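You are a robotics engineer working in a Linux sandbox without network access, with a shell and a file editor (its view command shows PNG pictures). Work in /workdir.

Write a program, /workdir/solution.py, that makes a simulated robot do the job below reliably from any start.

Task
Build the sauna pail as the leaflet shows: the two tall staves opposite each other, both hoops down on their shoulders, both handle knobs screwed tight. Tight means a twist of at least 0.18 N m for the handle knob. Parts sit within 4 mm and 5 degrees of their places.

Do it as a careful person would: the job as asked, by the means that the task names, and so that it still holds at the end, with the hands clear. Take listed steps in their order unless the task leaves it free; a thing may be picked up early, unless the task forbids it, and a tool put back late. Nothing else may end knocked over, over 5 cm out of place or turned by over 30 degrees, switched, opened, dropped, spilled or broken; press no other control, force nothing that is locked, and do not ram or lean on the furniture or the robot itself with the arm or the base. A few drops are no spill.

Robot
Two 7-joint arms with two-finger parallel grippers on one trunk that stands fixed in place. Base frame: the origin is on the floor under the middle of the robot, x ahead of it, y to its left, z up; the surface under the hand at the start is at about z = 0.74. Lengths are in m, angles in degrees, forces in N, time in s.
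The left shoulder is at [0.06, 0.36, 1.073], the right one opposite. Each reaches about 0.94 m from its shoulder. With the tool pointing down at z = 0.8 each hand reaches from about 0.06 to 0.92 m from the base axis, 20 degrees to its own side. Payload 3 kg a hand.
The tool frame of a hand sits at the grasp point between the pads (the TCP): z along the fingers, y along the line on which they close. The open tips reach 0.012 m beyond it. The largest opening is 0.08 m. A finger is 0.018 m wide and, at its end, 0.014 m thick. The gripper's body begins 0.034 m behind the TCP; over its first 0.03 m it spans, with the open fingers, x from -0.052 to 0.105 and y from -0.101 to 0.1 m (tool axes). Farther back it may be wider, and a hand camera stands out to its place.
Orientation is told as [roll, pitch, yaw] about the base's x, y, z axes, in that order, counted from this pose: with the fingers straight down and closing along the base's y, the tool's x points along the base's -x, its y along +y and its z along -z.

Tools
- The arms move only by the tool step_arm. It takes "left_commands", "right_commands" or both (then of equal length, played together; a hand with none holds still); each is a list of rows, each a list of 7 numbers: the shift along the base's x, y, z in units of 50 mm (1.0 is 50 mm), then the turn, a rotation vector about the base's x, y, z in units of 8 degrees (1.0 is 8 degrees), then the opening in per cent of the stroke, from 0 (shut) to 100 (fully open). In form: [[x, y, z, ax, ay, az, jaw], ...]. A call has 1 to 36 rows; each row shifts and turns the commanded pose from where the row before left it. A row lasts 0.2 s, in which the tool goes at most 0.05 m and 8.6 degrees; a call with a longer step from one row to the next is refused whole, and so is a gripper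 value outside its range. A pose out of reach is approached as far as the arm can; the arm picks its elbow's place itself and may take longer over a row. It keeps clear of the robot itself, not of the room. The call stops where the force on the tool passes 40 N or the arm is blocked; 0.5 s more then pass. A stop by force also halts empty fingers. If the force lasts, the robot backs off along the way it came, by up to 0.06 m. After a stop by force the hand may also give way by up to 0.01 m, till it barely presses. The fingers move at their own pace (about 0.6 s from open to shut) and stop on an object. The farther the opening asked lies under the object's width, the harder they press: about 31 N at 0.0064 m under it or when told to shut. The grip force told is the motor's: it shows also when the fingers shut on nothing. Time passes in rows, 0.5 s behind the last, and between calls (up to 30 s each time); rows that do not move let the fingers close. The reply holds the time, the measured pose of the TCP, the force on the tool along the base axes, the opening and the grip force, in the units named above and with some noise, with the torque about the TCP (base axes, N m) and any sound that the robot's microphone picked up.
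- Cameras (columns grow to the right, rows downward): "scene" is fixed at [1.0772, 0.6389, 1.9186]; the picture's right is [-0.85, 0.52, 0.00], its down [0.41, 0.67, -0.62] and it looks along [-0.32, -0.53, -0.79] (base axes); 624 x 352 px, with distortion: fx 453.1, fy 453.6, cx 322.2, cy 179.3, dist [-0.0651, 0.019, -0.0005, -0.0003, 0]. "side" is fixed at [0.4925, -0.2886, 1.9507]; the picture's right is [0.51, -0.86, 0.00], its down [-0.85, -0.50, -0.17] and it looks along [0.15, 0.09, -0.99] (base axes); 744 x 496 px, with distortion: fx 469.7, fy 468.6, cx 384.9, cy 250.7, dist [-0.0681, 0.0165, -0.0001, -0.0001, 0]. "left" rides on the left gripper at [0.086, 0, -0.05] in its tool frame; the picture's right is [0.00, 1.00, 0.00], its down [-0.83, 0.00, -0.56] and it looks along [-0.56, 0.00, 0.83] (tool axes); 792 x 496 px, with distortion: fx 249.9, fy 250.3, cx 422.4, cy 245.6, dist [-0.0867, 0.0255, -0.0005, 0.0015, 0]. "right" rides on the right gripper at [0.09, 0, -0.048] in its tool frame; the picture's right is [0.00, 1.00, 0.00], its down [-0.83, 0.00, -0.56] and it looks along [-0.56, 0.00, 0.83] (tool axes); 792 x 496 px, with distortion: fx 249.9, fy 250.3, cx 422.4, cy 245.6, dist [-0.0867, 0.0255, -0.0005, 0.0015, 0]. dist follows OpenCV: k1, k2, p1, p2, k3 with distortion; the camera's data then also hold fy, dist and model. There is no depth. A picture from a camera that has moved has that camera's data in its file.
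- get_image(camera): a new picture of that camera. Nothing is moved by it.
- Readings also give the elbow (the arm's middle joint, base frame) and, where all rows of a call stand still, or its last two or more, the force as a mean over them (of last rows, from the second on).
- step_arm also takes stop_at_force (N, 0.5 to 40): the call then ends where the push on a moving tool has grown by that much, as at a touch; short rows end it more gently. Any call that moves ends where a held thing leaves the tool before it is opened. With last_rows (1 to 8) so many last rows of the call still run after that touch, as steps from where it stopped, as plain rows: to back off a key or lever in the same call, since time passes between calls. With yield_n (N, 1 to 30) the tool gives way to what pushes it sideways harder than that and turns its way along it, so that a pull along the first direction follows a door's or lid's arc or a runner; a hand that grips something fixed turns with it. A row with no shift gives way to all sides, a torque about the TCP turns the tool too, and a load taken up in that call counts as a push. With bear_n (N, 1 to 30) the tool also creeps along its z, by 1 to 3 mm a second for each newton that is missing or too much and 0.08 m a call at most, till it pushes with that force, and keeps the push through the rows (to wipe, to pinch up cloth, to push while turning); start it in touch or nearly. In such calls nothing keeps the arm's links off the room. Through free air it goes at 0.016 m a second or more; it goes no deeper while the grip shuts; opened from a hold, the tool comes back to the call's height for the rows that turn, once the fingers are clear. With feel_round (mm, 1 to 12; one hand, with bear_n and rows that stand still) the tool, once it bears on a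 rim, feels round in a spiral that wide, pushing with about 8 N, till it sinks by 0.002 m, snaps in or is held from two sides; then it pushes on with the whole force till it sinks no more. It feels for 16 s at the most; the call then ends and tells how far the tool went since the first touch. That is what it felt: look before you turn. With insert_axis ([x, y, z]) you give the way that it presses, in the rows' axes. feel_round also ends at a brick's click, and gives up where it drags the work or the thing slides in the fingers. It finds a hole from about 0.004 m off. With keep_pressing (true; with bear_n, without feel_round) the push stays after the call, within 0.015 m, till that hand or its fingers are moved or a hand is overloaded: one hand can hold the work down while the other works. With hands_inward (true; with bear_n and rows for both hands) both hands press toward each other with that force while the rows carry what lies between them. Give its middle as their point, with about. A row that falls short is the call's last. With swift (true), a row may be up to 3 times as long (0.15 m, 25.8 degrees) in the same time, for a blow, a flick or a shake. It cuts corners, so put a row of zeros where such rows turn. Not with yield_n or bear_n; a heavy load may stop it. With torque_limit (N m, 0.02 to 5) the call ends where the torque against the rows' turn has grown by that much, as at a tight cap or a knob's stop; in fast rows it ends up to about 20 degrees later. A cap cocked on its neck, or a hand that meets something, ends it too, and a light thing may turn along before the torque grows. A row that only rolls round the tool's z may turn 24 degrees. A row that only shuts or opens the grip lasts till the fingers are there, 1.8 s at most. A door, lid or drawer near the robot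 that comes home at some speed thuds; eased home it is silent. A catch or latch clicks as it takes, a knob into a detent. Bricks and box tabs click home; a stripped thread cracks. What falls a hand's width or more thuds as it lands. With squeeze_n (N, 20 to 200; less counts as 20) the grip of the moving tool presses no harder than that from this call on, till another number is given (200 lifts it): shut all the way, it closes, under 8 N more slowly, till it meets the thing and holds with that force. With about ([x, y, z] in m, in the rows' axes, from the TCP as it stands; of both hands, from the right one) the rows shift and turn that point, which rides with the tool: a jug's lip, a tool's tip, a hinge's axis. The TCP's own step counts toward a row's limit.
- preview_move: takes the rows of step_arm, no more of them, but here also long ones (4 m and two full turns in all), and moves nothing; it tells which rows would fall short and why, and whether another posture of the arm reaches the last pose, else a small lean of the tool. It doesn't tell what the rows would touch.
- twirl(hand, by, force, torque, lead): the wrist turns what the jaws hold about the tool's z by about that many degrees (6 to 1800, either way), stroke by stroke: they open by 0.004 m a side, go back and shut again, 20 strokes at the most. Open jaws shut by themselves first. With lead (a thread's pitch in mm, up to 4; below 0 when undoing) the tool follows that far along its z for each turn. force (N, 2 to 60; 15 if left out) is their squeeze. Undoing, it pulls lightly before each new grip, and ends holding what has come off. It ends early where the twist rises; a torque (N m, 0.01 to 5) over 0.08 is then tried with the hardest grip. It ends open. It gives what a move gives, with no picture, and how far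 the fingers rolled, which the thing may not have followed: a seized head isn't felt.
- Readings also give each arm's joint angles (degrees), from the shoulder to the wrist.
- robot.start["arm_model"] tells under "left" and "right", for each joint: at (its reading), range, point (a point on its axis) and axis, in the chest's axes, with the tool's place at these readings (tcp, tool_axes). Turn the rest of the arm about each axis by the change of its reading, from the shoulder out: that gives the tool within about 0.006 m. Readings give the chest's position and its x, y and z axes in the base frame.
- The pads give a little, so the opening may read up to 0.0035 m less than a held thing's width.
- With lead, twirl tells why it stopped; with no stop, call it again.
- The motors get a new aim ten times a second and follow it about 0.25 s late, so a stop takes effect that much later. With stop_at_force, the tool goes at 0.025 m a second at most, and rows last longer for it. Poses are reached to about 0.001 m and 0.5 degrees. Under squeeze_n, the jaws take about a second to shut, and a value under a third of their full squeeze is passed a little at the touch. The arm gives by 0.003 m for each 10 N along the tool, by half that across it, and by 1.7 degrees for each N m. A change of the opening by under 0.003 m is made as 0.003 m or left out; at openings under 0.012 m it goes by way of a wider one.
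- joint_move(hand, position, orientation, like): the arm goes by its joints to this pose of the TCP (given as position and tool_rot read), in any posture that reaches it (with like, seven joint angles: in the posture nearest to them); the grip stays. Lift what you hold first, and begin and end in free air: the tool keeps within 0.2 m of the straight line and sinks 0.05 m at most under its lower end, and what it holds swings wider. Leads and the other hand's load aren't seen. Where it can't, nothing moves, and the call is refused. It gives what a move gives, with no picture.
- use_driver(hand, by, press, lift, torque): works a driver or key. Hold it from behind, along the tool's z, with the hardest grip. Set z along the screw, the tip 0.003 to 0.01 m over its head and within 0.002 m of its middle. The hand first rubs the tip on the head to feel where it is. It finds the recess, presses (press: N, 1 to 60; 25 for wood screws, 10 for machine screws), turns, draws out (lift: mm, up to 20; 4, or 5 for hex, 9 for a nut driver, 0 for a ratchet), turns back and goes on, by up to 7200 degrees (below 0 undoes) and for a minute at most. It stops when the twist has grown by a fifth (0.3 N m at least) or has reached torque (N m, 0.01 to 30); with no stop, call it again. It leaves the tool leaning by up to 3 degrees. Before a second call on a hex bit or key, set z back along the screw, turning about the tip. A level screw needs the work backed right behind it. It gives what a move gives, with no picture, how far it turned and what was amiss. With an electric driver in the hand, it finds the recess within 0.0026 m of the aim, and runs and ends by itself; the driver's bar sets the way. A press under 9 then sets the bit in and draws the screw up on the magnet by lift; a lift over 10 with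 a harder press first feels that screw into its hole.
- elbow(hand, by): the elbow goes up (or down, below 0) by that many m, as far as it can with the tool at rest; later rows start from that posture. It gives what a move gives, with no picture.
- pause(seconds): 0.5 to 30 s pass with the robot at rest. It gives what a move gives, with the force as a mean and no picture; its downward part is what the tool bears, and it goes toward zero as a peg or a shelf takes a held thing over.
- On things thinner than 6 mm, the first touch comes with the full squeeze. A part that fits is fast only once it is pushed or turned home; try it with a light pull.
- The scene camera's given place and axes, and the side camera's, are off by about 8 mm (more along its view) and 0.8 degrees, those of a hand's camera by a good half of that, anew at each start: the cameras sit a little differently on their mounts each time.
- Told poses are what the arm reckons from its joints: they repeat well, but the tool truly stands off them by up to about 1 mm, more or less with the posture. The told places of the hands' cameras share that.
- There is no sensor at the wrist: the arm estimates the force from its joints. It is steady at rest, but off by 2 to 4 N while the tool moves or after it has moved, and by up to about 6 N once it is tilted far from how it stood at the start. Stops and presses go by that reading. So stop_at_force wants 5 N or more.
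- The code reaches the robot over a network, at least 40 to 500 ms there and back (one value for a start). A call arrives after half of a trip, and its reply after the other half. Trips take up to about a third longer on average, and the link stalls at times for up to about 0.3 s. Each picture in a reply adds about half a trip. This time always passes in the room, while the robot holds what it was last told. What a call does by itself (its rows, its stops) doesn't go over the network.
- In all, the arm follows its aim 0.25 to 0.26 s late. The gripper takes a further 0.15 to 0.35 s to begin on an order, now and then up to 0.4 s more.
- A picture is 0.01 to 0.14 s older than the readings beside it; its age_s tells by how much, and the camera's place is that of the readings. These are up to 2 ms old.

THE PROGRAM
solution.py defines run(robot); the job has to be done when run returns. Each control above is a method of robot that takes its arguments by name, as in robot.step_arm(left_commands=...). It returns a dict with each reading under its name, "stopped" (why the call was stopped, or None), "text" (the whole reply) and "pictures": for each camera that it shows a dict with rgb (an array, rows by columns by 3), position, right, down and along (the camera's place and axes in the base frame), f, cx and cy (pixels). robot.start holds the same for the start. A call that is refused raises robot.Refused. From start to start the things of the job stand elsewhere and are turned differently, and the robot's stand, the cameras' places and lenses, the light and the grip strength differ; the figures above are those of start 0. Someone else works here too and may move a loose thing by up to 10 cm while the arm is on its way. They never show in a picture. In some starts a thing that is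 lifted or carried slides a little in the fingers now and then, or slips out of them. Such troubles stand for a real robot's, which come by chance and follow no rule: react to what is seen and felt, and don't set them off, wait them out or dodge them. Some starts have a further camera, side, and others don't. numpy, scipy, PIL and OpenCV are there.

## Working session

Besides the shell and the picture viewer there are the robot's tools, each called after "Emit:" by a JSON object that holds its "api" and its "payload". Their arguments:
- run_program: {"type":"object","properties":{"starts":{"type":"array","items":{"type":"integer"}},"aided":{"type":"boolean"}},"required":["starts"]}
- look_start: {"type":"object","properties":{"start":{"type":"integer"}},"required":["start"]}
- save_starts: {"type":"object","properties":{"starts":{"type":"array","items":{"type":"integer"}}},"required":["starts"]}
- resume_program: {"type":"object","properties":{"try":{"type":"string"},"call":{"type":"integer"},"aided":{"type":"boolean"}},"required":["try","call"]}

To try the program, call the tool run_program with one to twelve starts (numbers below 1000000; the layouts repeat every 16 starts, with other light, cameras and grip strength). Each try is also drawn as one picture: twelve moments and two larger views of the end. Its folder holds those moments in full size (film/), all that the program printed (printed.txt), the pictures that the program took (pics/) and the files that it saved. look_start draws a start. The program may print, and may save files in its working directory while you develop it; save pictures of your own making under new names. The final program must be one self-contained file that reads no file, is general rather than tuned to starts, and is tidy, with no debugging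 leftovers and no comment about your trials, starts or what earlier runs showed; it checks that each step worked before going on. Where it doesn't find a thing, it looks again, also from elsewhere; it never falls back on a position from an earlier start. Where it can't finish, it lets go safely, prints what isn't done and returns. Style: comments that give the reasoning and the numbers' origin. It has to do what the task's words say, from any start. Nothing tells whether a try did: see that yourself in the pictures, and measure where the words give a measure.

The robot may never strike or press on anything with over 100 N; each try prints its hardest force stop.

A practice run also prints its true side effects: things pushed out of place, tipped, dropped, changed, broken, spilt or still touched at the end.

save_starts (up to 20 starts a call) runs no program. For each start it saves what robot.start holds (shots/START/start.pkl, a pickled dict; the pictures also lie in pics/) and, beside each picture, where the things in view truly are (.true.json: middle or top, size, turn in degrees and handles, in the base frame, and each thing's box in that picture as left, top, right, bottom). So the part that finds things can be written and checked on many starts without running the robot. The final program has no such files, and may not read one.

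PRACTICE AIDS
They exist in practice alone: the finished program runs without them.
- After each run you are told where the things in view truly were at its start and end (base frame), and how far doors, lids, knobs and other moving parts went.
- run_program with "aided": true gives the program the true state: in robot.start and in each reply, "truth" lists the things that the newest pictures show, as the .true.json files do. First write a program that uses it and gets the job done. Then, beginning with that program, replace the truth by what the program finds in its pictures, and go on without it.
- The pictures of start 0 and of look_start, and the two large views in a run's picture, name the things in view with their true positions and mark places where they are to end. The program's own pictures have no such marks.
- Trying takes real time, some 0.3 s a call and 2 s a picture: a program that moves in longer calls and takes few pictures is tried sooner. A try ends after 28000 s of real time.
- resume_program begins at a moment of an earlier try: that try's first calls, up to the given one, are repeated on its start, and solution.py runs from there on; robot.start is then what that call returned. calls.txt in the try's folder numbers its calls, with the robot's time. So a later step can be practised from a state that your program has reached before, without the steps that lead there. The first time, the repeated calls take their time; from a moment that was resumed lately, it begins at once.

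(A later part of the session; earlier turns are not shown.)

```bash
cd /workdir; cat dev/src/30_vision.py
```

```text
# ------------------------------------------------------------------ vision
# Things are found roughly by their colour against the blue table, then exactly by laying their
# model's outline on the edges in the pictures.

class View:
    """One picture of a hand's camera."""

    def __init__(self, picture, arm):
        self.arm, self.lens = arm, picture
        self.told, self.tool = camera_pose(picture), arm.pose
        self.hand = [Thing("hand", shape, pose) for shape, pose in arm.hand_bodies(arm.pose, arm.width)]
        self.rgb = cv2.GaussianBlur(picture["rgb"].astype(np.float32), (0, 0), 0.7)
        self.carved = None

    @property
    def pose(self):
        return self.told @ self.arm.mount

    def project(self, points):
        """Pixels (column, row) of points in the base frame, by OpenCV's lens model."""
        local = carry(inverse(self.pose), points)
        x, y = np.moveaxis(np.clip(local[..., :2] / np.maximum(local[..., 2:], 1e-3), -3, 3), -1, 0)
        k1, k2, p1, p2, k3 = self.lens["dist"]
        r2 = x * x + y * y
        gain = 1 + r2 * (k1 + r2 * (k2 + r2 * k3))
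        return np.stack([self.lens["f"] * (x * gain + 2 * p1 * x * y + p2 * (r2 + 2 * x * x)) + self.lens["cx"],
                         self.lens["fy"] * (y * gain + 2 * p2 * x * y + p1 * (r2 + 2 * y * y)) + self.lens["cy"]], -1)

    def shows(self, points):
        """Which points are in the picture, short of its border and of the gripper's body, which
        fills the last tenth of the rows."""
        pixels = self.project(points)
        rows, columns = self.rgb.shape[:2]
        ahead = carry(inverse(self.pose), points)[..., 2] > 0.02
        return ahead & (pixels > 6).all(axis=-1) & (pixels < (columns - 6, rows - 6)).all(axis=-1)

    def outline(self, group, things):
        """The visible samples of the group's outlines and hole rims: point, tangent, outward
        direction, and what lies beyond (TABLE_BEYOND...)."""
        eye, found = self.pose[:3, 3], []
        for thing in group:
            shape, pose = thing.shape, self.pose_of(thing)
            rays = shape.points - carry(inverse(pose), eye)
            front = [(rays * side).sum(axis=1) < 0 for side in (shape.one, shape.two)]
            keep = np.where(shape.hole, front[0], front[0] != front[1])
            outward = unit(np.cross(shape.tangents, rays))
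            outward *= np.sign((outward * (shape.one + shape.two)).sum(axis=1))[:, None]
            outward[shape.hole] = shape.two[shape.hole]
            kind = np.where(shape.hole, HOLE_BEYOND, LIGHT_BEYOND if shape is LINER else TABLE_BEYOND)
            found.append(np.c_[carry(pose, shape.points), shape.tangents @ pose[:3, :3].T, outward @ pose[:3, :3].T, kind][keep])
        found = np.vstack(found)
        found = found[self.shows(found[:, :3])]
        # Rays that pass beside a sample tell whether it is hidden and what it stands against, then
        # whether it borders on a mere crack, and last whether it only just peeps out from behind something.
        others = [t for t in things if t not in group]
        for among, aside, least in ((things, 0.0006, 0.006), (things, 0.0025, 0.006), (others, -0.002, -0.001)):
            room = Room([Thing(t.name, t.shape, self.pose_of(t)) for t in among] + self.hand)
            rays, hole = found[:, :3] + aside * found[:, 6:9] - eye, found[:, 9] == HOLE_BEYOND
            beyond = (room.first_hit(eye, rays) - 1) * np.linalg.norm(rays, axis=1)
            if aside > 0:
                landing = eye[:2] + rays[:, :2] * (TABLE - eye[2]) / np.minimum(rays[:, 2:], -1e-6)
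                free = np.isinf(beyond) & ((landing > TABLE_TOP[0]) & (landing < TABLE_TOP[1])).all(axis=1)
                found[~(free | hole), 9] = THING_BEYOND
            found = found[beyond > np.where(hole, -0.001, least)]
        # An edge that is seen end on gets no more say than the pixels that it covers.
        found = found[np.unique(self.project(found[:, :3]) // 2, axis=0, return_index=True)[1]]
        return found[:, :3], found[:, 3:6], found[:, 6:9], found[:, 9].astype(int)

    def pose_of(self, thing):
        """Where a thing is in this picture: a held one has moved on with the hand since."""
        return self.tool @ thing.local if thing.parent is self.arm else thing.pose

    def edges(self, points, tangents, outward, kind, reach):
        """Seeks the edge within `reach` across each sample. Gives how far off it lies (px), how
        the sample's pixel follows its point (px per m), and the edge's contrast."""
        pixels = self.project(points)
        along = unit(self.project(points + 1e-4 * tangents) - pixels)
        across = np.c_[-along[:, 1], along[:, 0]]
        slope = np.stack([((self.project(points + step) - pixels) * across).sum(axis=1)
                          for step in 1e-4 * np.eye(3)], axis=1) / 1e-4
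        sense = np.sign((slope * outward).sum(axis=1))[:, None]
        across, slope = across * sense, slope * sense
        step = np.maximum(np.linalg.norm(slope, axis=1) * reach, 2.0) / 10
        offsets = step[:, None] * np.arange(-11, 12)
        half = np.maximum(step, 1.0)[:, None]
        inner, outer = (sample(self.rgb, pixels[:, None] + (offsets + s * half)[..., None] * across[:, None])
                        for s in (-1, 1))
        change = outer - inner
        # From wood to the table the colour turns bluer, which it doesn't to a shaded face.
        # A hole is simply darker, and whatever lies round the black liner is lighter or bluer.
        light = np.linalg.norm(inner[..., ::2], axis=2).mean(axis=1, keepdims=True) + 10
        bluer = (outer[..., 2] * inner[..., 0] - inner[..., 2] * outer[..., 0]) / light + 0.1 * change[..., 2]
        contrast = np.choose(kind[:, None], [bluer, -0.5 * change[..., 0], 0.3 * np.linalg.norm(change, axis=2),
                                             change.mean(axis=2) + np.abs(change[..., 2] - change[..., 0])])
        middle = contrast[:, 1:-1]
        peaks = (middle >= contrast[:, :-2]) & (middle > contrast[:, 2:])
        best = np.argmax(peaks * middle * np.exp(-0.005 * np.arange(-10, 11) ** 2), axis=1)
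        each = np.arange(len(best))
        a, b, c = (contrast[each, best + k] for k in range(3))
        off = step * (best - 10 + np.clip(0.5 * (a - c) / np.minimum(a - 2 * b + c, -1e-6), -0.5, 0.5))
        return off, slope, b * peaks[each, best]

    def materials(self):
        """Per pixel, from 0 to 1: not the table (or hidden by the hand), wood or copper, black."""
        if self.carved is None:
            # The table is the bluest thing at its height; its colour takes out the camera's cast.
            spots = np.dstack([GRID, np.full(GRID.shape[:2], TABLE)])[::8, ::8]
            red, _, blue = sample(self.rgb, self.project(spots))[self.shows(spots)].T + 5
            ratio = np.percentile(blue / red, 80)
            light = np.median(blue[blue / red > 0.95 * ratio])
            red, blue = self.rgb[..., 0] * ratio / 1.36, self.rgb[..., 2]
            hue = (blue - red) / (blue + red + 20)  # 0.14 on the table, 0 on grey, under -0.15 on wood
            warm, dark = np.clip((-0.06 - hue) / 0.1, 0, 1), np.clip((0.55 - blue / light) / 0.15, 0, 1)
            solid, black = np.maximum(np.clip((0.08 - hue) / 0.05, 0, 1), dark), dark * (1 - warm)
            self.carved = cv2.dilate(np.dstack([solid, warm, black]).astype(np.float32), np.ones((3, 3)))
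            for part in self.hand:
                corners = carry(part.pose, part.shape.skin)
                self.paint(self.carved, corners[self.shows(corners)], (1, 0, 0), 7)
        return self.carved

    def paint(self, image, corners, colour, margin):
        """Fills the convex outline of the corners, and so many pixels round it."""
        if self.shows(corners).any():
            hull = cv2.convexHull(self.project(corners).astype(np.int32))
            cv2.fillConvexPoly(image, hull, colour)
            cv2.polylines(image, [hull], True, colour, 2 * margin + 1)

    def surprise(self, things, material):
        """Per pixel: 1 where that material shows, -2 where another does, 0 where these things or the hand are."""
        like = 3 * self.materials()[..., material] - 2
        for thing in things + self.hand:
            for solid in thing.shape.solids:
                self.paint(like, carry(thing.pose, solid), 0, 1)
        return like

    def ledges(self, stave, things):
        """How many more of the visible points on a stave's ledges have an edge on them than have none."""
        one, two = np.repeat(carry(stave.pose, LEDGES[stave.shape]), 3, axis=0).transpose(1, 0, 2)
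        points = one + (two - one) * np.resize([0.25, 0.5, 0.75], (len(one), 1))
        rays = points - self.pose[:3, 3]
        beyond = (Room(things + self.hand).first_hit(self.pose[:3, 3], rays) - 1) * np.linalg.norm(rays, axis=1)
        contrast = self.edges(points, unit(two - one), stave.pose[:3, 2], np.array([THING_BEYOND]), 0.0015)[2]
        faint = (0.6 * FAINT) ** 2  # two faces of the same wood differ less than two things do
        return ((contrast ** 2 - faint) / (contrast ** 2 + faint))[self.shows(points) & (beyond > -0.001)].sum()


TABLE_BEYOND, HOLE_BEYOND, THING_BEYOND, LIGHT_BEYOND = range(4)
WARM, BLACK = 1, 2
FAINT = 5.0  # grey levels; the cameras' grain stays under this


def camera_pose(picture):
    pose = frame(picture["position"])
    pose[:3, :3] = Rotation.from_matrix(np.array([picture[k] for k in ("right", "down", "along")]).T).as_matrix()
    return pose


def sample(image, pixels, outside=0):
    pixels = pixels.astype(np.float32)
    return cv2.remap(image, pixels[..., 0], pixels[..., 1], cv2.INTER_LINEAR, borderValue=outside)


def spread(shift, turn):
    """How far a pose may be off, as one standard deviation: three shifts in mm, three turns in degrees."""
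    return np.r_[np.array(shift) / 1000, np.radians(turn)]


STANDING = spread((10, 10, 0.5), (0.1, 0.1, 10))
MOUNT = spread((8, 8, 8), (0.5, 0.5, 0.5))  # after the robot's description


def fit(thing, views, things, freedom=STANDING, reach=0.004, pivot=None, calibrate=False):
    """Moves the thing, with what rests on it, till its outline lies on the pictures' edges. It turns
    about the pivot (else its own origin). With `calibrate` the camera's mount is fitted too."""
    group = [t for t in things if thing in (t, t.parent)]
    pivot = thing.pose if pivot is None else pivot
    scale = np.r_[freedom, MOUNT if calibrate else []]
    total = np.zeros(len(scale))

    def levers(points, slope, about):
        return np.c_[slope @ about[:3, :3], np.cross(points - about[:3, 3], slope) @ about[:3, :3]]

    for now in np.geomspace(reach, 0.001, 3 + int(reach / 0.002)):
        rows, offs, weights, widths = [], [], [], []
        for view in views:
            points, tangents, outward, kind = view.outline(group, things)
            if len(points):
                off, slope, contrast = view.edges(points, tangents, outward, kind, now)
                rows.append(np.c_[levers(points, slope, pivot), -levers(points, slope, view.pose)][:, :len(scale)])
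                offs.append(off)
                weights.append(np.clip(contrast / FAINT - 1, 0, 1) * np.where(kind == THING_BEYOND, 0.4, 1))
                widths.append(np.maximum(0.5, np.linalg.norm(slope, axis=1) * now / 4))
        if not rows:
            return
        rows, offs, weights, widths = (np.concatenate(a) for a in (rows, offs, weights, widths))
        rows = rows * scale
        # Neighbouring samples share their errors: all count as no more than 80 independent ones.
        weights = weights * min(1, 80 * len(views) / (weights.sum() + 1e-9))
        step = np.zeros(len(scale))
        for _ in range(12):
            weighted = rows.T * (weights / (widths ** 2 + (offs - rows @ step) ** 2))  # Cauchy's weights
            step = np.linalg.solve(weighted @ rows + np.eye(len(scale)), weighted @ offs - total)
        total += step
        step = step * scale
        thing.pose = pivot @ twist(step[:6]) @ inverse(pivot) @ thing.pose
        pivot = pivot @ twist(step[:6])
        if calibrate:
            views[0].arm.mount = views[0].arm.mount @ twist(step[6:])


def match(group, views, things):
    """The share of the group's visible outline that has an edge on it, and the number of samples.
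    Edges against other things count less, as they may be faint, or be the other thing's."""
    good = count = 0
    for view in views:
        points, tangents, outward, kind = view.outline(group, things)
        if len(points):
            off, slope, contrast = view.edges(points, tangents, outward, kind, 0.002)
            found = (np.abs(off) < np.maximum(1.5, 0.0012 * np.linalg.norm(slope, axis=1))) & (contrast > 1.5 * FAINT)
            weights = np.where(kind == THING_BEYOND, 0.25, 1)
            good += weights @ found
            count += weights.sum()
    return good / max(count, 1), count


CELL = 0.002
GRID = np.stack(np.meshgrid(np.arange(0.35, 1.1, CELL), np.arange(-0.85, 0.55, CELL), indexing="ij"), axis=-1)


def filled(views, points, material):
    """For each point, how surely no picture shows the table through it, and how surely it is then
    filled by that material."""
    solid, like = 1.0, 0.0
    for view in views:
        values = sample(view.materials(), np.where(view.shows(points)[..., None], view.project(points), -9), (1, 0, 0))
        solid, like = np.minimum(solid, values[..., 0]), np.maximum(like, values[..., material])
    return solid, solid * like


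def bare_table(views, things):
    """The cells of GRID that have nothing on them but these things, and lie 12 mm from all else."""
    points = np.dstack([GRID, np.full(GRID.shape[:2], TABLE)])
    bare = (filled(views, points, WARM)[0] < 0.5) | inside(things, points + 0.002 * UP, 0.012)
    bare = cv2.morphologyEx(bare.astype(np.uint8), cv2.MORPH_CLOSE, np.ones((15, 15)))  # what they hide
    return cv2.erode(bare, np.ones((13, 13)), borderValue=0)


def candidates(group, views, material, yaws, others, count=4):
    """The likeliest poses of a group on the table, as it would stand if turned by one of the yaws
    and shifted. Two level cuts through it are matched against what the pictures leave filled."""
    origin = group[0].position * (1, 1, 0)
    corners = np.vstack([carry(t.pose, t.shape.corners) for t in group]) - origin
    size = int(np.linalg.norm(corners[:, :2], axis=1).max() / CELL) + 9
    patch = CELL * (np.moveaxis(np.indices((2 * size + 1,) * 2), 0, -1) - size)
    shadow = np.zeros(patch.shape[:2], np.uint8)
    for thing in group:
        for solid in thing.shape.solids:
            cells = np.round((carry(thing.pose, solid) - origin)[:, 1::-1] / CELL + size).astype(np.int32)
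            cv2.fillConvexPoly(shadow, cv2.convexHull(cells), 1)
    away = cv2.distanceTransform(1 - shadow, cv2.DIST_L2, 3) * CELL
    ring = (away > 0.004) & (away < 0.014)
    scores, pairs = 0, []
    for share in (0.3, 0.9):
        z = TABLE + share * (corners[:, 2].max() - TABLE)
        points = np.dstack([GRID, np.full(GRID.shape[:2], z)])
        cut = inside(group, np.dstack([patch, np.full(patch.shape[:2], z)]) + origin, 0.0012)
        solid, like = filled(views, points, material) * ~inside(others, points, 0.003)
        pairs += [(like, cut / cut.sum()), (solid, ring / -ring.sum())]
    for seen, template in pairs:
        turned = (cv2.warpAffine(template, cv2.getRotationMatrix2D((size, size), yaw, 1), template.shape) for yaw in yaws)
        scores = scores + np.array([cv2.filter2D(seen.astype(np.float32), -1, t) for t in turned])
    best, poses = scores.max(axis=0), []
    for _ in range(count):
        cell = np.unravel_index(best.argmax(), best.shape)
        if best[cell] < 0.2:  # a perfect match makes 2
            break
        poses.append(frame((*GRID[cell], 0), yaws[scores[:, cell[0], cell[1]].argmax()]) @ shifted(group[0].pose, -origin))
        best[np.linalg.norm(GRID - GRID[cell], axis=2) < 0.025] = 0
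    return poses


def fallen_candidates(thing, views, material, others, top, count=6):
    """The likeliest poses of a thing that may lie or lean anyhow: where it accounts for most of what
    the others don't, as close as can be to what is under it. Random poses are tried against a
    map of 4 mm cubes, and the best 60 are shaken ever more finely."""
    surprises, size = [view.surprise(others, material) for view in views], 2 * CELL
    ground = np.dstack([GRID, np.full(GRID.shape[:2], TABLE)])[::2, ::2]
    beyond = cv2.dilate(top, np.ones((31, 31)))[::2, ::2] == 0  # the leaflet has wood in its drawings
    layers, support = [], 0.0
    for z in np.arange(0, 0.24, size):
        points = ground + z * UP
        seen = np.mean([sample(surprise, view.project(points)) * view.shows(points) for view, surprise in zip(views, surprises)], axis=0)
        taken = inside(others, points, -0.002)
        support = np.where(taken, z, support)
        layers.append(np.where(taken | beyond, -2, seen - 6 * np.minimum(z - support, 0.03)))
    worth, random = np.dstack(layers), np.random.default_rng(0)
    middle = thing.shape.skin.mean(axis=0)
    body = random.choice(thing.shape.skin, 100) - middle
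    radii = np.sqrt(body.var(axis=0).sum() - body.var(axis=0))  # of gyration, about its three axes

    def rate(turns, places):
        points = body @ turns.transpose(0, 2, 1) + places[:, None] - ground[0, 0]
        return map_coordinates(worth, points.T / size, order=1, mode="grid-constant", cval=-2).mean(axis=0)

    spots = ground[0, 0] + size * np.transpose(np.unravel_index(np.argsort(-worth.ravel())[:300], worth.shape))
    turns = Rotation.from_quat(random.normal(size=(20000, 4))).as_matrix()
    places = random.choice(spots, len(turns)) - (turns @ random.choice(body, len(turns))[..., None])[..., 0]
    best = np.argsort(-rate(turns, places))[:60]
    for reach in np.geomspace(0.02, 0.0015, 50):
        shake = reach * random.normal(size=(60 * 30, 6)) * random.random((60 * 30, 1))
        shake[::30] = 0
        turns = np.repeat(turns[best], 30, axis=0) @ Rotation.from_rotvec(shake[:, 3:] / radii).as_matrix()
        places = np.repeat(places[best], 30, axis=0) + shake[:, :3]
        rates = rate(turns, places)
        best = 30 * np.arange(60) + rates.reshape(60, 30).argmax(axis=1)
    poses = []
    for k in sorted(best, key=lambda k: -rates[k]):
        pose = shifted(twist(np.r_[-turns[k] @ middle, Rotation.from_matrix(turns[k]).as_rotvec()]), places[k])
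        if all(apart(pose, other)[0] > 0.01 or apart(pose, other)[1] > 15 for other in poses):
            say(round(rates[k], 2))
            poses.append(pose)
    return poses[:count]


def inside(things, points, margin):
    flat, found = points.reshape(-1, 3), np.zeros(points[..., 0].size, bool)
    for thing in things:
        local = carry(inverse(thing.pose), flat)
        near = ((local > thing.shape.low - margin) & (local < thing.shape.high + margin)).all(axis=1)
        if near.any():
            found[near] |= thing.shape.distance(local[near]) < margin
    return found.reshape(points.shape[:-1])
```

```bash
cd /workdir; cat dev/src/40_arm.py dev/src/90_run.py
```

```text
# ------------------------------------------------------------------ the arms

class Trouble(Exception):
    """A step did not go as it should."""


Posture = namedtuple("Posture", "last_joint swivel stretch elbow ahead bodies")
# Lengths of a row, which lasts 0.2 s. The arm stops 0.25 s late and gives 3 mm for each 10 N,
# so at the NEAR pace even a rigid thing met by surprise takes less than 100 N.
FREE, NEAR, FINE = 0.04, 0.014, 0.005
ROW_TURN = 8.0
STROKE = 0.08
EMPTY = 0.001  # an opening of half the thinnest wall


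def coordinates(pose, near_yaw):
    """A tool's position, yaw, lean and roll, with the yaw within half a turn of the given one."""
    yaw, lean, roll = tool_angles(pose)
    return np.r_[pose[:3, 3], near_yaw + wrap(yaw - near_yaw), lean, roll]


def pose_at(point):
    return tool(point[:3], *point[3:])


def line(start, end, pace, turn=ROW_TURN):
    """The coordinates for each row on the straight way from the start's to the end's."""
    change = end - start
    rows = max(np.linalg.norm(change[:3]) / pace, np.hypot(abs(change[3]) + abs(change[5]), change[4]) / turn)
    # It sets off and arrives gently, since the arm lags behind its aim and would cut corners.
    steps = np.array([0.3, 0.7] + [1] * (int(rows) - 1) + [0.7, 0.3] if rows >= 1 else [0.5, 0.5])
    return list(start + np.outer(np.cumsum(steps) / steps.sum(), change)) if rows > 0.01 else []


class Arm:
    def __init__(self, robot, name):
        self.robot, self.name = robot, name
        self.held = self.lost = self.grip = None
        self.grasp = None  # the held thing's pose in the tool frame, as it was taken or as it last slid
        self.in_sight = False  # whether the last picture agreed with that
        self.source = self.target = None  # the held thing's places: where it was, where it is to go
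        self.opening = STROKE
        self.calibrated = False
        self.mount = np.eye(4)  # how the camera truly sits, counted from its told place
        self.read(robot.start)
        self.camera = inverse(self.pose) @ camera_pose(robot.start["pictures"][name])

        model = robot.start["arm_model"][name]
        chest = frame(robot.start["chest position"])
        chest[:3, :3] = np.transpose(robot.start["chest axes"])
        points, axes = np.array(model["point"]), np.array(model["axis"])
        tool_axes = np.array(model["tool_axes"])
        shoulder, elbow, wrist = points[[0, 3, 4]]
        self.shoulder = carry(chest, shoulder)
        self.upper_arm, self.forearm = np.linalg.norm(elbow - shoulder), np.linalg.norm(wrist - elbow)
        self.crook = np.arccos(abs(axes[4] @ unit(elbow - wrist)))  # the elbow lies off the forearm's axis
        # Where the wrist's centre lies in the tool frame, for each value of the last joint.
        self.sense = np.sign(axes[6] @ tool_axes[2])
        self.last_joint = np.arange(model["range"][6][0] + 5, model["range"][6][1] - 4, 2.0)
        turns = np.outer(-self.sense * (self.last_joint - model["at"][6]), UP)
        self.wrists = Rotation.from_rotvec(turns, degrees=True).apply(tool_axes @ (wrist - model["tcp"]))

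    def read(self, reply):
        roll, pitch, yaw = reply[self.name + "_tool_rot"]
        self.pose = tool(reply[self.name + "_position"], yaw, pitch, roll)
        self.width = reply[self.name + "_gripper_width"]
        self.twist = reply[self.name + "_moment"][2]
        self.joints = reply[self.name + "_joint angles"]
        self.elbow = np.array(reply[self.name + "_elbow"])
        return reply

    @property
    def position(self):
        return self.pose[:3, 3]

    @property
    def here(self):
        return coordinates(self.pose, 0)

    def posture(self, pose, last_joint=None):
        """How the arm would stand for this tool pose with the elbow as high as it can be, or None.
        Where either end of the last joint's range would do, a rough value for it tells which."""
        back = -pose[:3, 2]
        wrist = carry(pose, self.wrists)
        inward = unit((self.wrists * (1, 1, 0)) @ pose[:3, :3].T)
        stretch = np.linalg.norm(self.shoulder - wrist, axis=1)
        home = unit(self.shoulder - wrist)
        corner = np.arccos(np.clip((stretch ** 2 + self.forearm ** 2 - self.upper_arm ** 2)
                                   / (2 * stretch * self.forearm), -1, 1))
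        # The forearm's axis lies on a cone round the line to the shoulder, and square to joint 6.
        a, b = (home * inward).sum(axis=1), home @ back
        meet = np.cos(corner + self.crook) / np.hypot(a, b)
        rise = np.arctan2(b, a) + np.arccos(np.clip(meet, -1, 1))
        axis = np.cos(rise)[:, None] * inward + np.sin(rise)[:, None] * back
        bulge, top = (unit(v - (v * home).sum(axis=1)[:, None] * home) for v in (axis, UP))
        swivel = np.degrees(np.arccos(np.clip((bulge * top).sum(axis=1), -1, 1)))
        # 7 mm short of the straight arm; joint 6 ends at a rise of -89 and 123 degrees.
        valid = (stretch < self.upper_arm + self.forearm - 0.007) & (meet < 0.995) & (rise > -1.4) & (rise < 2.0)
        valid &= (swivel < 60) & (last_joint is None or np.abs(self.last_joint - last_joint) < 150)
        if not valid.any():
            return None
        k = np.argmin(np.where(valid, swivel, np.inf))
        # The arm likes to ease its last joint by swivelling the elbow, so its links need room for that too.
        near = valid & (swivel < swivel[k] + 20) & (np.abs(self.last_joint - self.last_joint[k]) <= 45)
        eased = np.argmin(np.where(near, np.abs(self.last_joint - self.last_joint.mean()), np.inf))
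        links = []
        for n in (k, eased):
            hinge = np.cross(back, -inward[n])
            for shape, x in ((WRIST, -inward[n]), (FOREARM, axis[n])):
                link = frame(wrist[n])
                link[:3, :3] = np.array([x, hinge, np.cross(x, hinge)]).T
                links.append((shape, link))
        elbow = wrist[k] + self.forearm * (np.cos(corner[k]) * home[k] + np.sin(corner[k]) * bulge[k])
        return Posture(self.last_joint[k], swivel[k], stretch[k], elbow, (self.shoulder - elbow) @ unit(home[k] * (1, 1, 0)), links)

    def postures(self, poses):
        """A posture for each pose, all with the last joint at the same end of its range, or None."""
        free = list(itertools.takewhile(bool, map(self.posture, poses)))
        if len(free) < len(poses):
            return None
        joints = [posture.last_joint for posture in free]
        if np.ptp(joints) < 150:
            return free
        ends = [[self.posture(pose, end) for pose in poses] for end in (min(joints), max(joints))]
        return min(filter(all, ends), key=lambda postures: max(p.swivel for p in postures), default=None)

    @staticmethod
    def hand_bodies(pose, opening):
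        return [(HAND, pose)] + [(FINGER, pose @ frame(yaw=side) @ frame((0, opening / 2, 0))) for side in (0, 180)]

    def path(self, legs):
        """Straight lines through (pose, pace) pairs, each with the shorter turn."""
        points = [self.here]
        for pose, pace in legs:
            points += line(points[-1], coordinates(pose, points[-1][3]), pace)
        return points

    def rows(self, path):
        """Rows for step_arm along a path that begins where the tool is."""
        poses = [pose_at(point) for point in path]
        return [[*map(float, (b[:3, 3] - a[:3, 3]) / 0.05),
                 *map(float, Rotation.from_matrix(b[:3, :3] @ a[:3, :3].T).as_rotvec(degrees=True) / 8),
                 100 * self.opening / STROKE] for a, b in zip(poses, poses[1:])]

    def step(self, rows, **options):
        """Plays the rows and tells why they stopped short, if they did."""
        for k in range(0, len(rows), 36):
            reply = self.read(self.robot.step_arm(**{self.name + "_commands": rows[k:k + 36]}, **options))
            if self.held is not None and (self.width < EMPTY or "left the tool" in str(reply["stopped"])):
                self.lose()
            if reply["stopped"]:
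                return reply["stopped"]
        return None

    def lose(self):
        self.lost, self.held = self.held, None
        self.lost.place = Place(on_table(self.lost.pose))
        raise Trouble(f"the {self.lost.name} is not in the fingers")

    def still(self, count):
        return [[0] * 6 + [100 * self.opening / STROKE]] * count

    def move(self, path, rest=0):
        """A move through free air."""
        stopped = self.step(self.rows(path) + self.still(rest))
        if stopped:
            raise Trouble(f"the {self.name} arm was stopped: {stopped}")
        shift, turn = apart(self.pose, pose_at(path[-1]))
        if shift > 0.008 or turn > 5:
            self.ease(path[-1])
            raise Trouble(f"the {self.name} arm fell short")

    def go(self, *legs, rest=0):
        self.move(self.path(legs), rest)

    def touch(self, *poses, force=8):
        """A slow move that ends early on contact: as a rule at twice the force reading's error."""
        path = self.path([(pose, FINE) for pose in poses])
        if not self.step(self.rows(path), stop_at_force=force):
            self.ease(path[-1])

    def ease(self, aim):
        """An arm that is held up short of its aim keeps pushing, and later rows would count from the aim."""
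        rest = self.position - aim[:3]
        if np.linalg.norm(rest) > 0.004:
            self.step(self.rows([aim] + line(aim, np.r_[self.position, aim[3:]], NEAR)))

    def set_opening(self, opening):
        self.opening = opening
        self.step(self.still(2))

    def look(self):
        picture = self.robot.get_image(camera=self.name)["pictures"][self.name]
        self.pose = camera_pose(picture) @ inverse(self.camera)  # the newest reading of the tool
        return View(picture, self)


def run(robot):
    job = Job(robot)
    try:
        job.build()
    except Trouble as trouble:
        print(f"Stopped: {trouble}.")
    finally:
        job.finish()
    undone = job.undone()
    print(f"Not done: {', '.join(undone)}." if undone else "The pail is built.")
```

```bash
cd /workdir; cat dev/src/50_bench.py
```

```text
# ------------------------------------------------------------------ the bench
# What is known of the things, and the skills that all steps share: travel, look, pick and place.

Grip = namedtuple("Grip", "pose width opening cost")  # the pose is the tool's, in the thing's frame
Sight = namedtuple("Sight", "local share count evidence")  # a pose in the fingers, and how a picture bears it out
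# Shares of matched outline: for a thing where it is expected, and for one where it could be
# mistaken, as a bar that is shifted along itself, whose long edges still match.
SURE, CERTAIN = 0.65, 0.78
FEW = 15  # samples: with fewer in sight, a picture tells nothing of a thing
CLEAR = 0.016  # kept round the hand and its load on the way
SNUG = 0.003  # the least gap between the hand and what it works beside
CEILING = 1.25
# The upper arm stands upright with the elbow 0.0825 m ahead of the shoulder. Each time that it passes
# there, the shoulder may swing round to its limit, so the ways keep the elbow further out if they can.
UPRIGHT_ARM = 0.11
# Flat pads fix a held thing but for sliding along them and turning about the closing line.
# A tall stave that has slid down to its round stud can turn about that as well.
IN_HAND = spread((1, 2, 1), (0.7, 1, 0.3))
SWUNG = spread((2, 2, 2), (0.7, 8, 0.3))
BY_THE_STUD = spread((1, 2, 1), (2, 0.5, 3))
LEANING = spread((0.3, 0.3, 0.5), (0.6, 0.6, 0.7))  # a tenon's play in its slot
STUCK = spread((3, 3, 5), (5, 5, 5))
SETTLED = spread((0.5, 0.5, 0.5), (0.05, 0.05, 0.2))
# Aims (x, y, yaw) for a part that catches: the same once more, about one clearance to each side, then farther.
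NUDGES = [(0, 0, 0), (0, 0, 0), (0.0012, 0, 0.7), (-0.0012, 0, -0.7), (0, 0.0012, -0.7), (0, -0.0012, 0.7),
          (0.003, 0, 0), (-0.003, 0, 0), (0, 0.003, 0), (0, -0.003, 0)]
OVERVIEW = [(0.6, -0.45, 0), (0.7, -0.2, -70), (0.6, 0.05, 10), (0.7, -0.2, 100)]  # x, y, yaw: they cover the table
# What a thing is made of, the yaws for the rough search, and the turns that only the edges tell apart.
HALF_TURN = range(0, 180, 4)
APPEARANCE = {BOTTOM: (WARM, [0], (0, -10, 10, -20, -30)), RACK: (WARM, HALF_TURN, (0, 180)), LINER: (BLACK, [0], [0]),
              WIDE_HOOP: (WARM, HALF_TURN, [0]), NARROW_HOOP: (WARM, HALF_TURN, [0]), BAR: (WARM, HALF_TURN, [0]),
              KNOB: (WARM, [0], (0, 20, 40))}


class Bench:
    def __init__(self, robot):
        self.robot = robot
        self.left, self.right = Arm(robot, "left"), Arm(robot, "right")
        self.things = []
        self.top = None  # the cells of GRID that are bare table but for the things

    def group(self, thing):
        return [thing] + [t for t in self.things if t.parent is thing]

    def room(self, without=()):
        return Room(t for t in self.things if t not in without)

    # -------------------------------------------------------------- keeping clear

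    @staticmethod
    def gaps(arm, pose, posture, opening, room, load=None):
        """Free space from the arm and its load to each thing and, last, to the table."""
        bodies = arm.hand_bodies(pose, opening) + posture.bodies
        if load is not None:
            bodies.append((load.shape, pose @ load.local))
        return np.r_[room.gaps(bodies), min(carry(p, s.corners)[:, 2].min() for s, p in bodies) - TABLE]

    def column(self, arm, pose, opening, room, rise):
        """As gaps, for the hand coming down to a pose from `rise` above it, and what that costs:
        a swivelled elbow, an arm near its full stretch. It has to keep 3 mm of reach for corrections."""
        poses = [backed(pose, height) for height in np.linspace(0, rise, 2 + int(rise / 0.06))]
        postures = arm.postures(poses)
        if postures is None or max(p.stretch for p in postures) > arm.upper_arm + arm.forearm - 0.01:
            return None, np.inf
        gaps = np.min([self.gaps(arm, *pair, opening, room) for pair in zip(poses, postures)], axis=0)
        return gaps, max((p.swivel / 30) ** 2 + max(0, p.stretch - 0.69) / 0.02 for p in postures)

    def effort(self, arm, pose, grip, room, rise=0.05):
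        """What it costs to have the hand at this grip on a thing at that pose; infinite if it can't be."""
        gaps, cost = self.column(arm, pose @ grip.pose, grip.opening, room, rise)
        if gaps is None or gaps[:-1].min() < SNUG or gaps[-1] < 0.0005:
            return np.inf
        return cost + grip.cost + SNUG / gaps[:-1].min()

    def route(self, arm, goal):
        """A path to a tool pose: straight up, across, straight down; the shortest one that is clear.
        The hand turns the way round that its last joint has room for."""
        room, opening = self.room([arm.held]), arm.width if arm.held else max(arm.width, arm.opening)
        first, arrival = arm.here, arm.postures([goal, shifted(goal, 0.11 * UP)]) or arm.postures([goal])
        if arrival is None:
            raise Trouble(f"the {arm.name} arm does not reach so far")
        last = coordinates(goal, first[3] + arm.sense * (arm.joints[6] - arrival[0].last_joint))

        def posture(point):
            return arm.posture(pose_at(point), arm.joints[6] - arm.sense * (point[3] - first[3]))

        def clear(point, ahead=-1):
            # Close to its ends the way is taken slowly, and may pass nearer.
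            least = min(CLEAR, *(0.006 + np.linalg.norm((point - p)[:2]) / 4 for p in (first, last)))
            stand = posture(point)
            return stand and stand.ahead > ahead and self.gaps(arm, pose_at(point), stand, opening, room, arm.held).min() >= least

        def raised(point, z):
            higher = (np.r_[point[:2], height, point[3:]] for height in np.arange(z, point[2], -0.005))
            return next(filter(posture, higher), point)

        # A way may bend once, at any stage of the hand's turn. It costs the rows that it takes.
        ways, bends = [], [np.zeros(3)] + [size * heading(a) for a in range(0, 360, 45) for size in (0.07, 0.14)]
        for z in np.arange(min(first[2], last[2]), CEILING, 0.015):
            start, end = raised(first, z), raised(last, z)
            if clear(start) and clear(end):
                spots, turns = np.hsplit(np.linspace(start, end, 3), 2)
                vias = [[np.r_[spot + bend, turn]] for spot, bend, turn in itertools.product(spots, bends, turns)]
                # A long turn may have to be made about the flange, where the arm reaches with the hand any way round.
                hub = arm.shoulder + 0.6 * unit((spots[1] - arm.shoulder) * (1, 1, 0))
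                for via in [[], *vias, [np.r_[(hub + 0.2 * pose_at(p)[:3, 2])[:2], p[2:]] for p in np.linspace(start, end, 6)]]:
                    points = [start, *via, end]
                    rows = np.linalg.norm(np.diff(points, axis=0) / np.repeat([FREE, ROW_TURN], 3), axis=1)
                    ways.append(((start[2] + end[2]) / NEAR + rows.sum() + 3 * len(via), points))
        for _, points in sorted(ways, key=lambda way: way[0]):
            legs = list(zip(points, points[1:]))
            samples = [point for a, b in legs for point in line(a, b, 0.02, 10)]
            ahead = min(UPRIGHT_ARM, posture(points[0]).ahead, posture(points[-1]).ahead) - 0.01
            if clear(points[1], ahead) and all(clear(point, ahead) for k in (3, 1, 0, 2) for point in samples[k::4]):
                across = [point for a, b in legs for point in line(a, b, FREE)]
                return [first] + line(first, points[0], NEAR) + across + line(points[-1], last, NEAR)
        raise Trouble(f"no clear way for the {arm.name} arm")

    def travel(self, arm, goal):
        arm.move(self.route(arm, goal), rest=1)
        # The arm swivels its elbow down to get round its joints' limits, and leaves it there.
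        posture = arm.posture(arm.pose, arm.joints[6])
        if posture is not None and arm.elbow[2] < posture.elbow[2] - 0.015:
            arm.read(self.robot.elbow(hand=arm.name, by=float(posture.elbow[2] - arm.elbow[2])))

    def park(self, arm):
        """Off to the arm's own side, high above everything on the table."""
        pose = tool((0.6, np.copysign(0.63, arm.shoulder[1]), 1.11))
        if apart(arm.pose, pose)[0] > 0.02:
            self.travel(arm, pose)

    # -------------------------------------------------------------- looking

    def track(self, thing, views, freedom=STANDING, reach=0.004, start=None):
        """Corrects the thing's pose, if the pictures show it near where it is thought to be. The fit
        sets out from what is known without it, level on the table, so that errors don't add up."""
        before = thing.pose
        thing.pose = on_table(before) if start is None else start
        fit(thing, views, self.things, freedom, reach)
        share, count = match(self.group(thing), views, self.things)
        if count < FEW or share < (CERTAIN if thing.shape is BAR else SURE):
            thing.pose = before
            return False
        if thing.shape in EARS:
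            self.find_ears(thing, views)
        return True

    def find_ears(self, hoop, views):
        """A hoop's ring matches in any turn. It is turned to where its ears show best, if they do show."""
        def evidence(turn):
            ears = Thing("ears", EARS[hoop.shape], hoop.pose @ frame(yaw=turn))
            share, count = match([ears], views, self.things + [ears])
            return count * (2 * share - 1)

        if evidence(0) < FEW / 3:
            turn = max(np.arange(-90, 90, 1.0), key=evidence)
            if evidence(turn) >= FEW / 2:
                hoop.pose = hoop.pose @ frame(yaw=turn)

    def search(self, thing, views, freedom=STANDING):
        """Looks all over the table for a thing, in whatever turn."""
        before, group = thing.pose, self.group(thing)
        others = [t for t in self.things if t not in group]
        material, yaws, turns = APPEARANCE[thing.shape]
        best = SURE if len(group) > 1 else CERTAIN, None
        for pose in candidates(group, views, material, yaws, others):
            for turn in turns:
                thing.pose = frame(pose[:3, 3], turn) @ frame(-pose[:3, 3]) @ pose
                fit(thing, views, others + group, freedom, reach=0.008)
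                share, count = match(group, views, others + group)
                if count >= FEW and share > best[0] and Room(others).gaps([(thing.shape, thing.pose)]).min(initial=1) > -0.003:
                    best = share, thing.pose
        thing.pose = before if best[1] is None else best[1]
        return best[1] is not None

    def viewpoint(self, arm, target, yaw, lean, height):
        """A tool pose over the target, or as near to that as the arm can safely get."""
        inward = unit((arm.shoulder - target) * (1, 1, 0))
        for rise, back in sorted(itertools.product(np.arange(0, 0.25, 0.05), repeat=2), key=sum):
            pose = tool(target + back * inward + (height + rise) * UP, yaw, lean)
            gaps, cost = self.column(arm, pose, STROKE, self.room([arm.held]), 0.05)
            if cost < 1 and gaps.min() >= 0.025:
                return pose
        return None

    def views_of(self, arm, target, angles, height, back=0.0):
        """Pictures with the hand at each (yaw, lean), over the target or `back` from it on the camera's side."""
        views = []
        for yaw, lean in angles:
            pose = self.viewpoint(arm, target - back * heading(yaw), yaw, lean, height)
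            if pose is not None:
                self.travel(arm, pose)
                views.append(arm.look())
        return views

    def confirm(self, arm, thing, views):
        """Makes sure of a thing's place before the hand comes nearer. If someone has moved it, it
        is sought, and the step has to be planned anew."""
        before, pose = thing.pose, arm.pose
        if not self.track(thing, views):
            found = self.search(thing, views) or self.seek(arm, thing)
            shift, turn = apart(before, thing.pose)
            if not found or shift > TOLERANCE or turn > 2:
                raise Trouble(f"the {thing.name} is not where it was")
            self.travel(arm, pose)  # it was only out of the camera's sight

    def seek(self, arm, thing):
        """Looks for a thing from high over its last place, and then over the whole table."""
        views = []
        for x, y, yaw in [(*thing.position[:2], 0), (*thing.position[:2], 90), *OVERVIEW]:
            views += self.views_of(arm, np.array([x, y, TABLE]), [(yaw, 0)], 0.3)
            if views and (self.track(thing, views) or self.search(thing, views)):
                return True
        return False

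    def sits(self, thing, seat, views):
        """Whether the pictures show the thing on that seat, or stuck on its way down to it. It is
        put where they show it, or else on the seat."""
        thing.place = seat
        self.track(seat.parent, views)
        best = CERTAIN, None
        for rise in np.arange(0, 0.07, 0.008):
            thing.pose = shifted(seat.pose, rise * UP)
            fit(thing, views, self.things, STUCK if rise else LEANING, 0.008 if rise else 0.003)
            share, count = match([thing], views, self.things)
            say('sits', thing.name, round(rise, 3), f'{share:.2f} n={count:.0f}', delta(seat.pose, thing.pose))
            if count >= FEW and share >= SURE and thing.rests_on(seat):
                thing.place = seat
                return True
            if count >= FEW and share > best[0]:
                best = share, thing.place
        thing.place = best[1] or seat
        return best[1] is not None

    def follow(self, arm, view):
        """Corrects the pose of the held thing in the fingers."""
        thing, pivot, before = arm.held, upright(arm.pose), arm.held.local
        stave = thing.shape in (SHORT, TALL)
        usual = BY_THE_STUD if arm.width < arm.grip.width - 0.003 else IN_HAND

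        def trial(grasp, slide=0, swing=0, freedom=usual, reach=0.004):
            thing.pose = pivot @ frame((0, 0, slide), pitch=swing) @ inverse(pivot) @ arm.pose @ grasp
            fit(thing, [view], self.things, freedom, reach, pivot)
            share, count = match([thing], [view], self.things)
            return Sight(thing.local, share, count, count * (2 * share - 1) + (3 * view.ledges(thing, self.things) if stave else 0))

        def better(sight, others):
            other = max(others, key=lambda other: other.evidence)
            if other.share >= SURE and other.evidence > sight.evidence + FEW:
                sight, arm.grasp = other, other.local
            return sight

        seen = trial(arm.grasp)
        if stave:
            # Its long edges look the same when it has slid along them, so the few ledges count threefold.
            seen = better(seen, (trial(inverse(arm.grip.pose), slide) for slide in np.arange(0, 0.049, 0.003)))
        if seen.count >= FEW and seen.share < CERTAIN:
            seen = better(seen, (trial(arm.grasp, slide, swing, np.maximum(usual, SWUNG), 0.006)
                                 for swing in (0, -7, 7, -15, 15) for slide in ([0] if stave else (0, 0.005, 0.01))))
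        arm.in_sight = seen.count < FEW or seen.share >= SURE  # the pail hides what goes down beside it
        thing.local = seen.local if seen.local is arm.grasp or seen.count >= FEW and arm.in_sight else before

    # -------------------------------------------------------------- handling

    def pick(self, arm, thing, grip, target, lift=0.05):
        """Hovers over the thing, looks once more, takes it, lifts it clear and sees how it hangs."""
        top = carry(thing.pose, thing.shape.corners)[:, 2].max()
        rise = max(0.0, top - (thing.pose @ grip.pose)[2, 3]) + 0.035  # the fingertips stay 20 mm over it
        arm.opening = grip.opening
        self.travel(arm, shifted(thing.pose @ grip.pose, rise * UP))
        self.confirm(arm, thing.parent or thing, [arm.look()])
        pose = thing.pose @ grip.pose
        arm.go((shifted(pose, rise * UP), NEAR), (pose, 0.01))
        arm.set_opening(0.0)
        arm.held, arm.grip, arm.grasp, arm.source, arm.target = thing, grip, inverse(grip.pose), thing.place, target
        thing.place = Place(arm.grasp, arm)
        if arm.width < EMPTY or abs(arm.width - grip.width) > 0.003:
            arm.lose()
        arm.go((shifted(pose, lift * UP), NEAR), rest=1)
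        self.watch(arm, target)

    def release(self, arm, place):
        arm.held.place, arm.held = place, None
        arm.set_opening(arm.grip.opening)

    @staticmethod
    def holding(arm, seat, offset=(0, 0, 0), yaw=0):
        """The tool pose that puts the held thing at that offset from a seat."""
        return seat.pose @ frame(offset, yaw) @ inverse(arm.held.local)

    def suits(self, arm, seat):
        """Whether the thing can be seated as it now sits in the fingers. A knob has to lie on the wrist's axis."""
        grip = arm.grip._replace(pose=inverse(arm.grasp))
        slide, swing = apart(grip.pose, arm.grip.pose)
        if slide < 0.002 and swing < 2:
            return arm.in_sight
        return arm.in_sight and arm.held.shape is not KNOB and self.effort(arm, seat.pose, grip, self.room([arm.held])) < np.inf

    def watch(self, arm, seat):
        """Looks at the held thing on its way to a seat, and gives the picture."""
        view = arm.look()
        self.follow(arm, view)
        if seat is not arm.source and not self.suits(arm, seat):
            raise Trouble(f"the {arm.held.name} has slid in the fingers")
        return view

    def lower(self, arm, seat, stops, surveyed=False):
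        """Brings the held thing down onto a seat and lets go. It looks at each stop, which is an
        offset from the seat, and then goes exactly over the next one before it sinks. A thing
        that catches may just tilt in the fingers, unfelt, so the picture has to show it down.
        It shows the thing and the seat together, so that most errors of the camera cancel."""
        thing, base = arm.held, seat.parent

        def look():
            views = [self.watch(arm, seat)]
            if not surveyed:
                self.track(base, views, SETTLED, reach=0.002, start=base.pose)

        self.travel(arm, self.holding(arm, seat, stops[0]))
        views = [self.watch(arm, seat)]
        if not surveyed:
            self.confirm(arm, base, views)
        for here, there in zip(stops, stops[1:] + [(0, 0, -0.003)]):
            for x, y, yaw in NUDGES:
                above, below = (self.holding(arm, seat, (there[0] + x, there[1] + y, z), yaw) for z in (here[2], there[2]))
                arm.touch(above, below)
                if thing.shape in (SHORT, TALL) and 0.002 < thing.excess(seat) < TENON - 0.0025:
                    arm.touch(below, force=20)  # the tenon has entered, but binds
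                look()
                say('excess', thing.name, round(1e3 * thing.excess(seat), 1), 'of', round(1e3 * there[2]), delta(seat.pose, thing.pose))
                if thing.excess(seat) < max(there[2] + 0.005, TOLERANCE):
                    break
                back = max(0.002, self.holding(arm, seat, here)[2, 3] - arm.position[2])
                arm.go((shifted(arm.pose, back * UP), FINE), rest=1)
                look()
            else:
                raise Trouble(f"the {thing.name} is caught")
        self.release(arm, seat)

    def put_down(self, arm, place):
        """Sets the held thing on the table, and sees where it has come to rest."""
        thing = arm.held
        self.travel(arm, shifted(self.holding(arm, place), 0.03 * UP))
        self.follow(arm, arm.look())
        arm.touch(shifted(self.holding(arm, place), -0.002 * UP))
        self.release(arm, place)
        arm.go((backed(arm.pose, 0.04), NEAR), rest=1)
        self.track(thing, [arm.look()], reach=0.01)

    def free_places(self, thing, turns=(0,), pitch=0.025, despite=()):
        """Poses for a thing between the others on the table, those nearest to its own first."""
        room, here = self.room([*self.group(thing), *despite]), on_table(thing.pose)
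        shifts = pitch * np.arange(-16, 17)
        for x, y, turn in sorted(itertools.product(shifts, shifts, turns), key=lambda p: np.linalg.norm((p[0], p[1], p[2] / 900))):
            pose = frame(here[:3, 3] + (x, y, 0), yaw_of(here) + turn)
            cells = (carry(pose, thing.shape.skin)[None, :, :2] - GRID[0, 0]) / CELL
            if sample(self.top, cells[..., ::-1]).all() and room.gaps([(thing.shape, pose)]).min() > 0.012:
                yield pose
```

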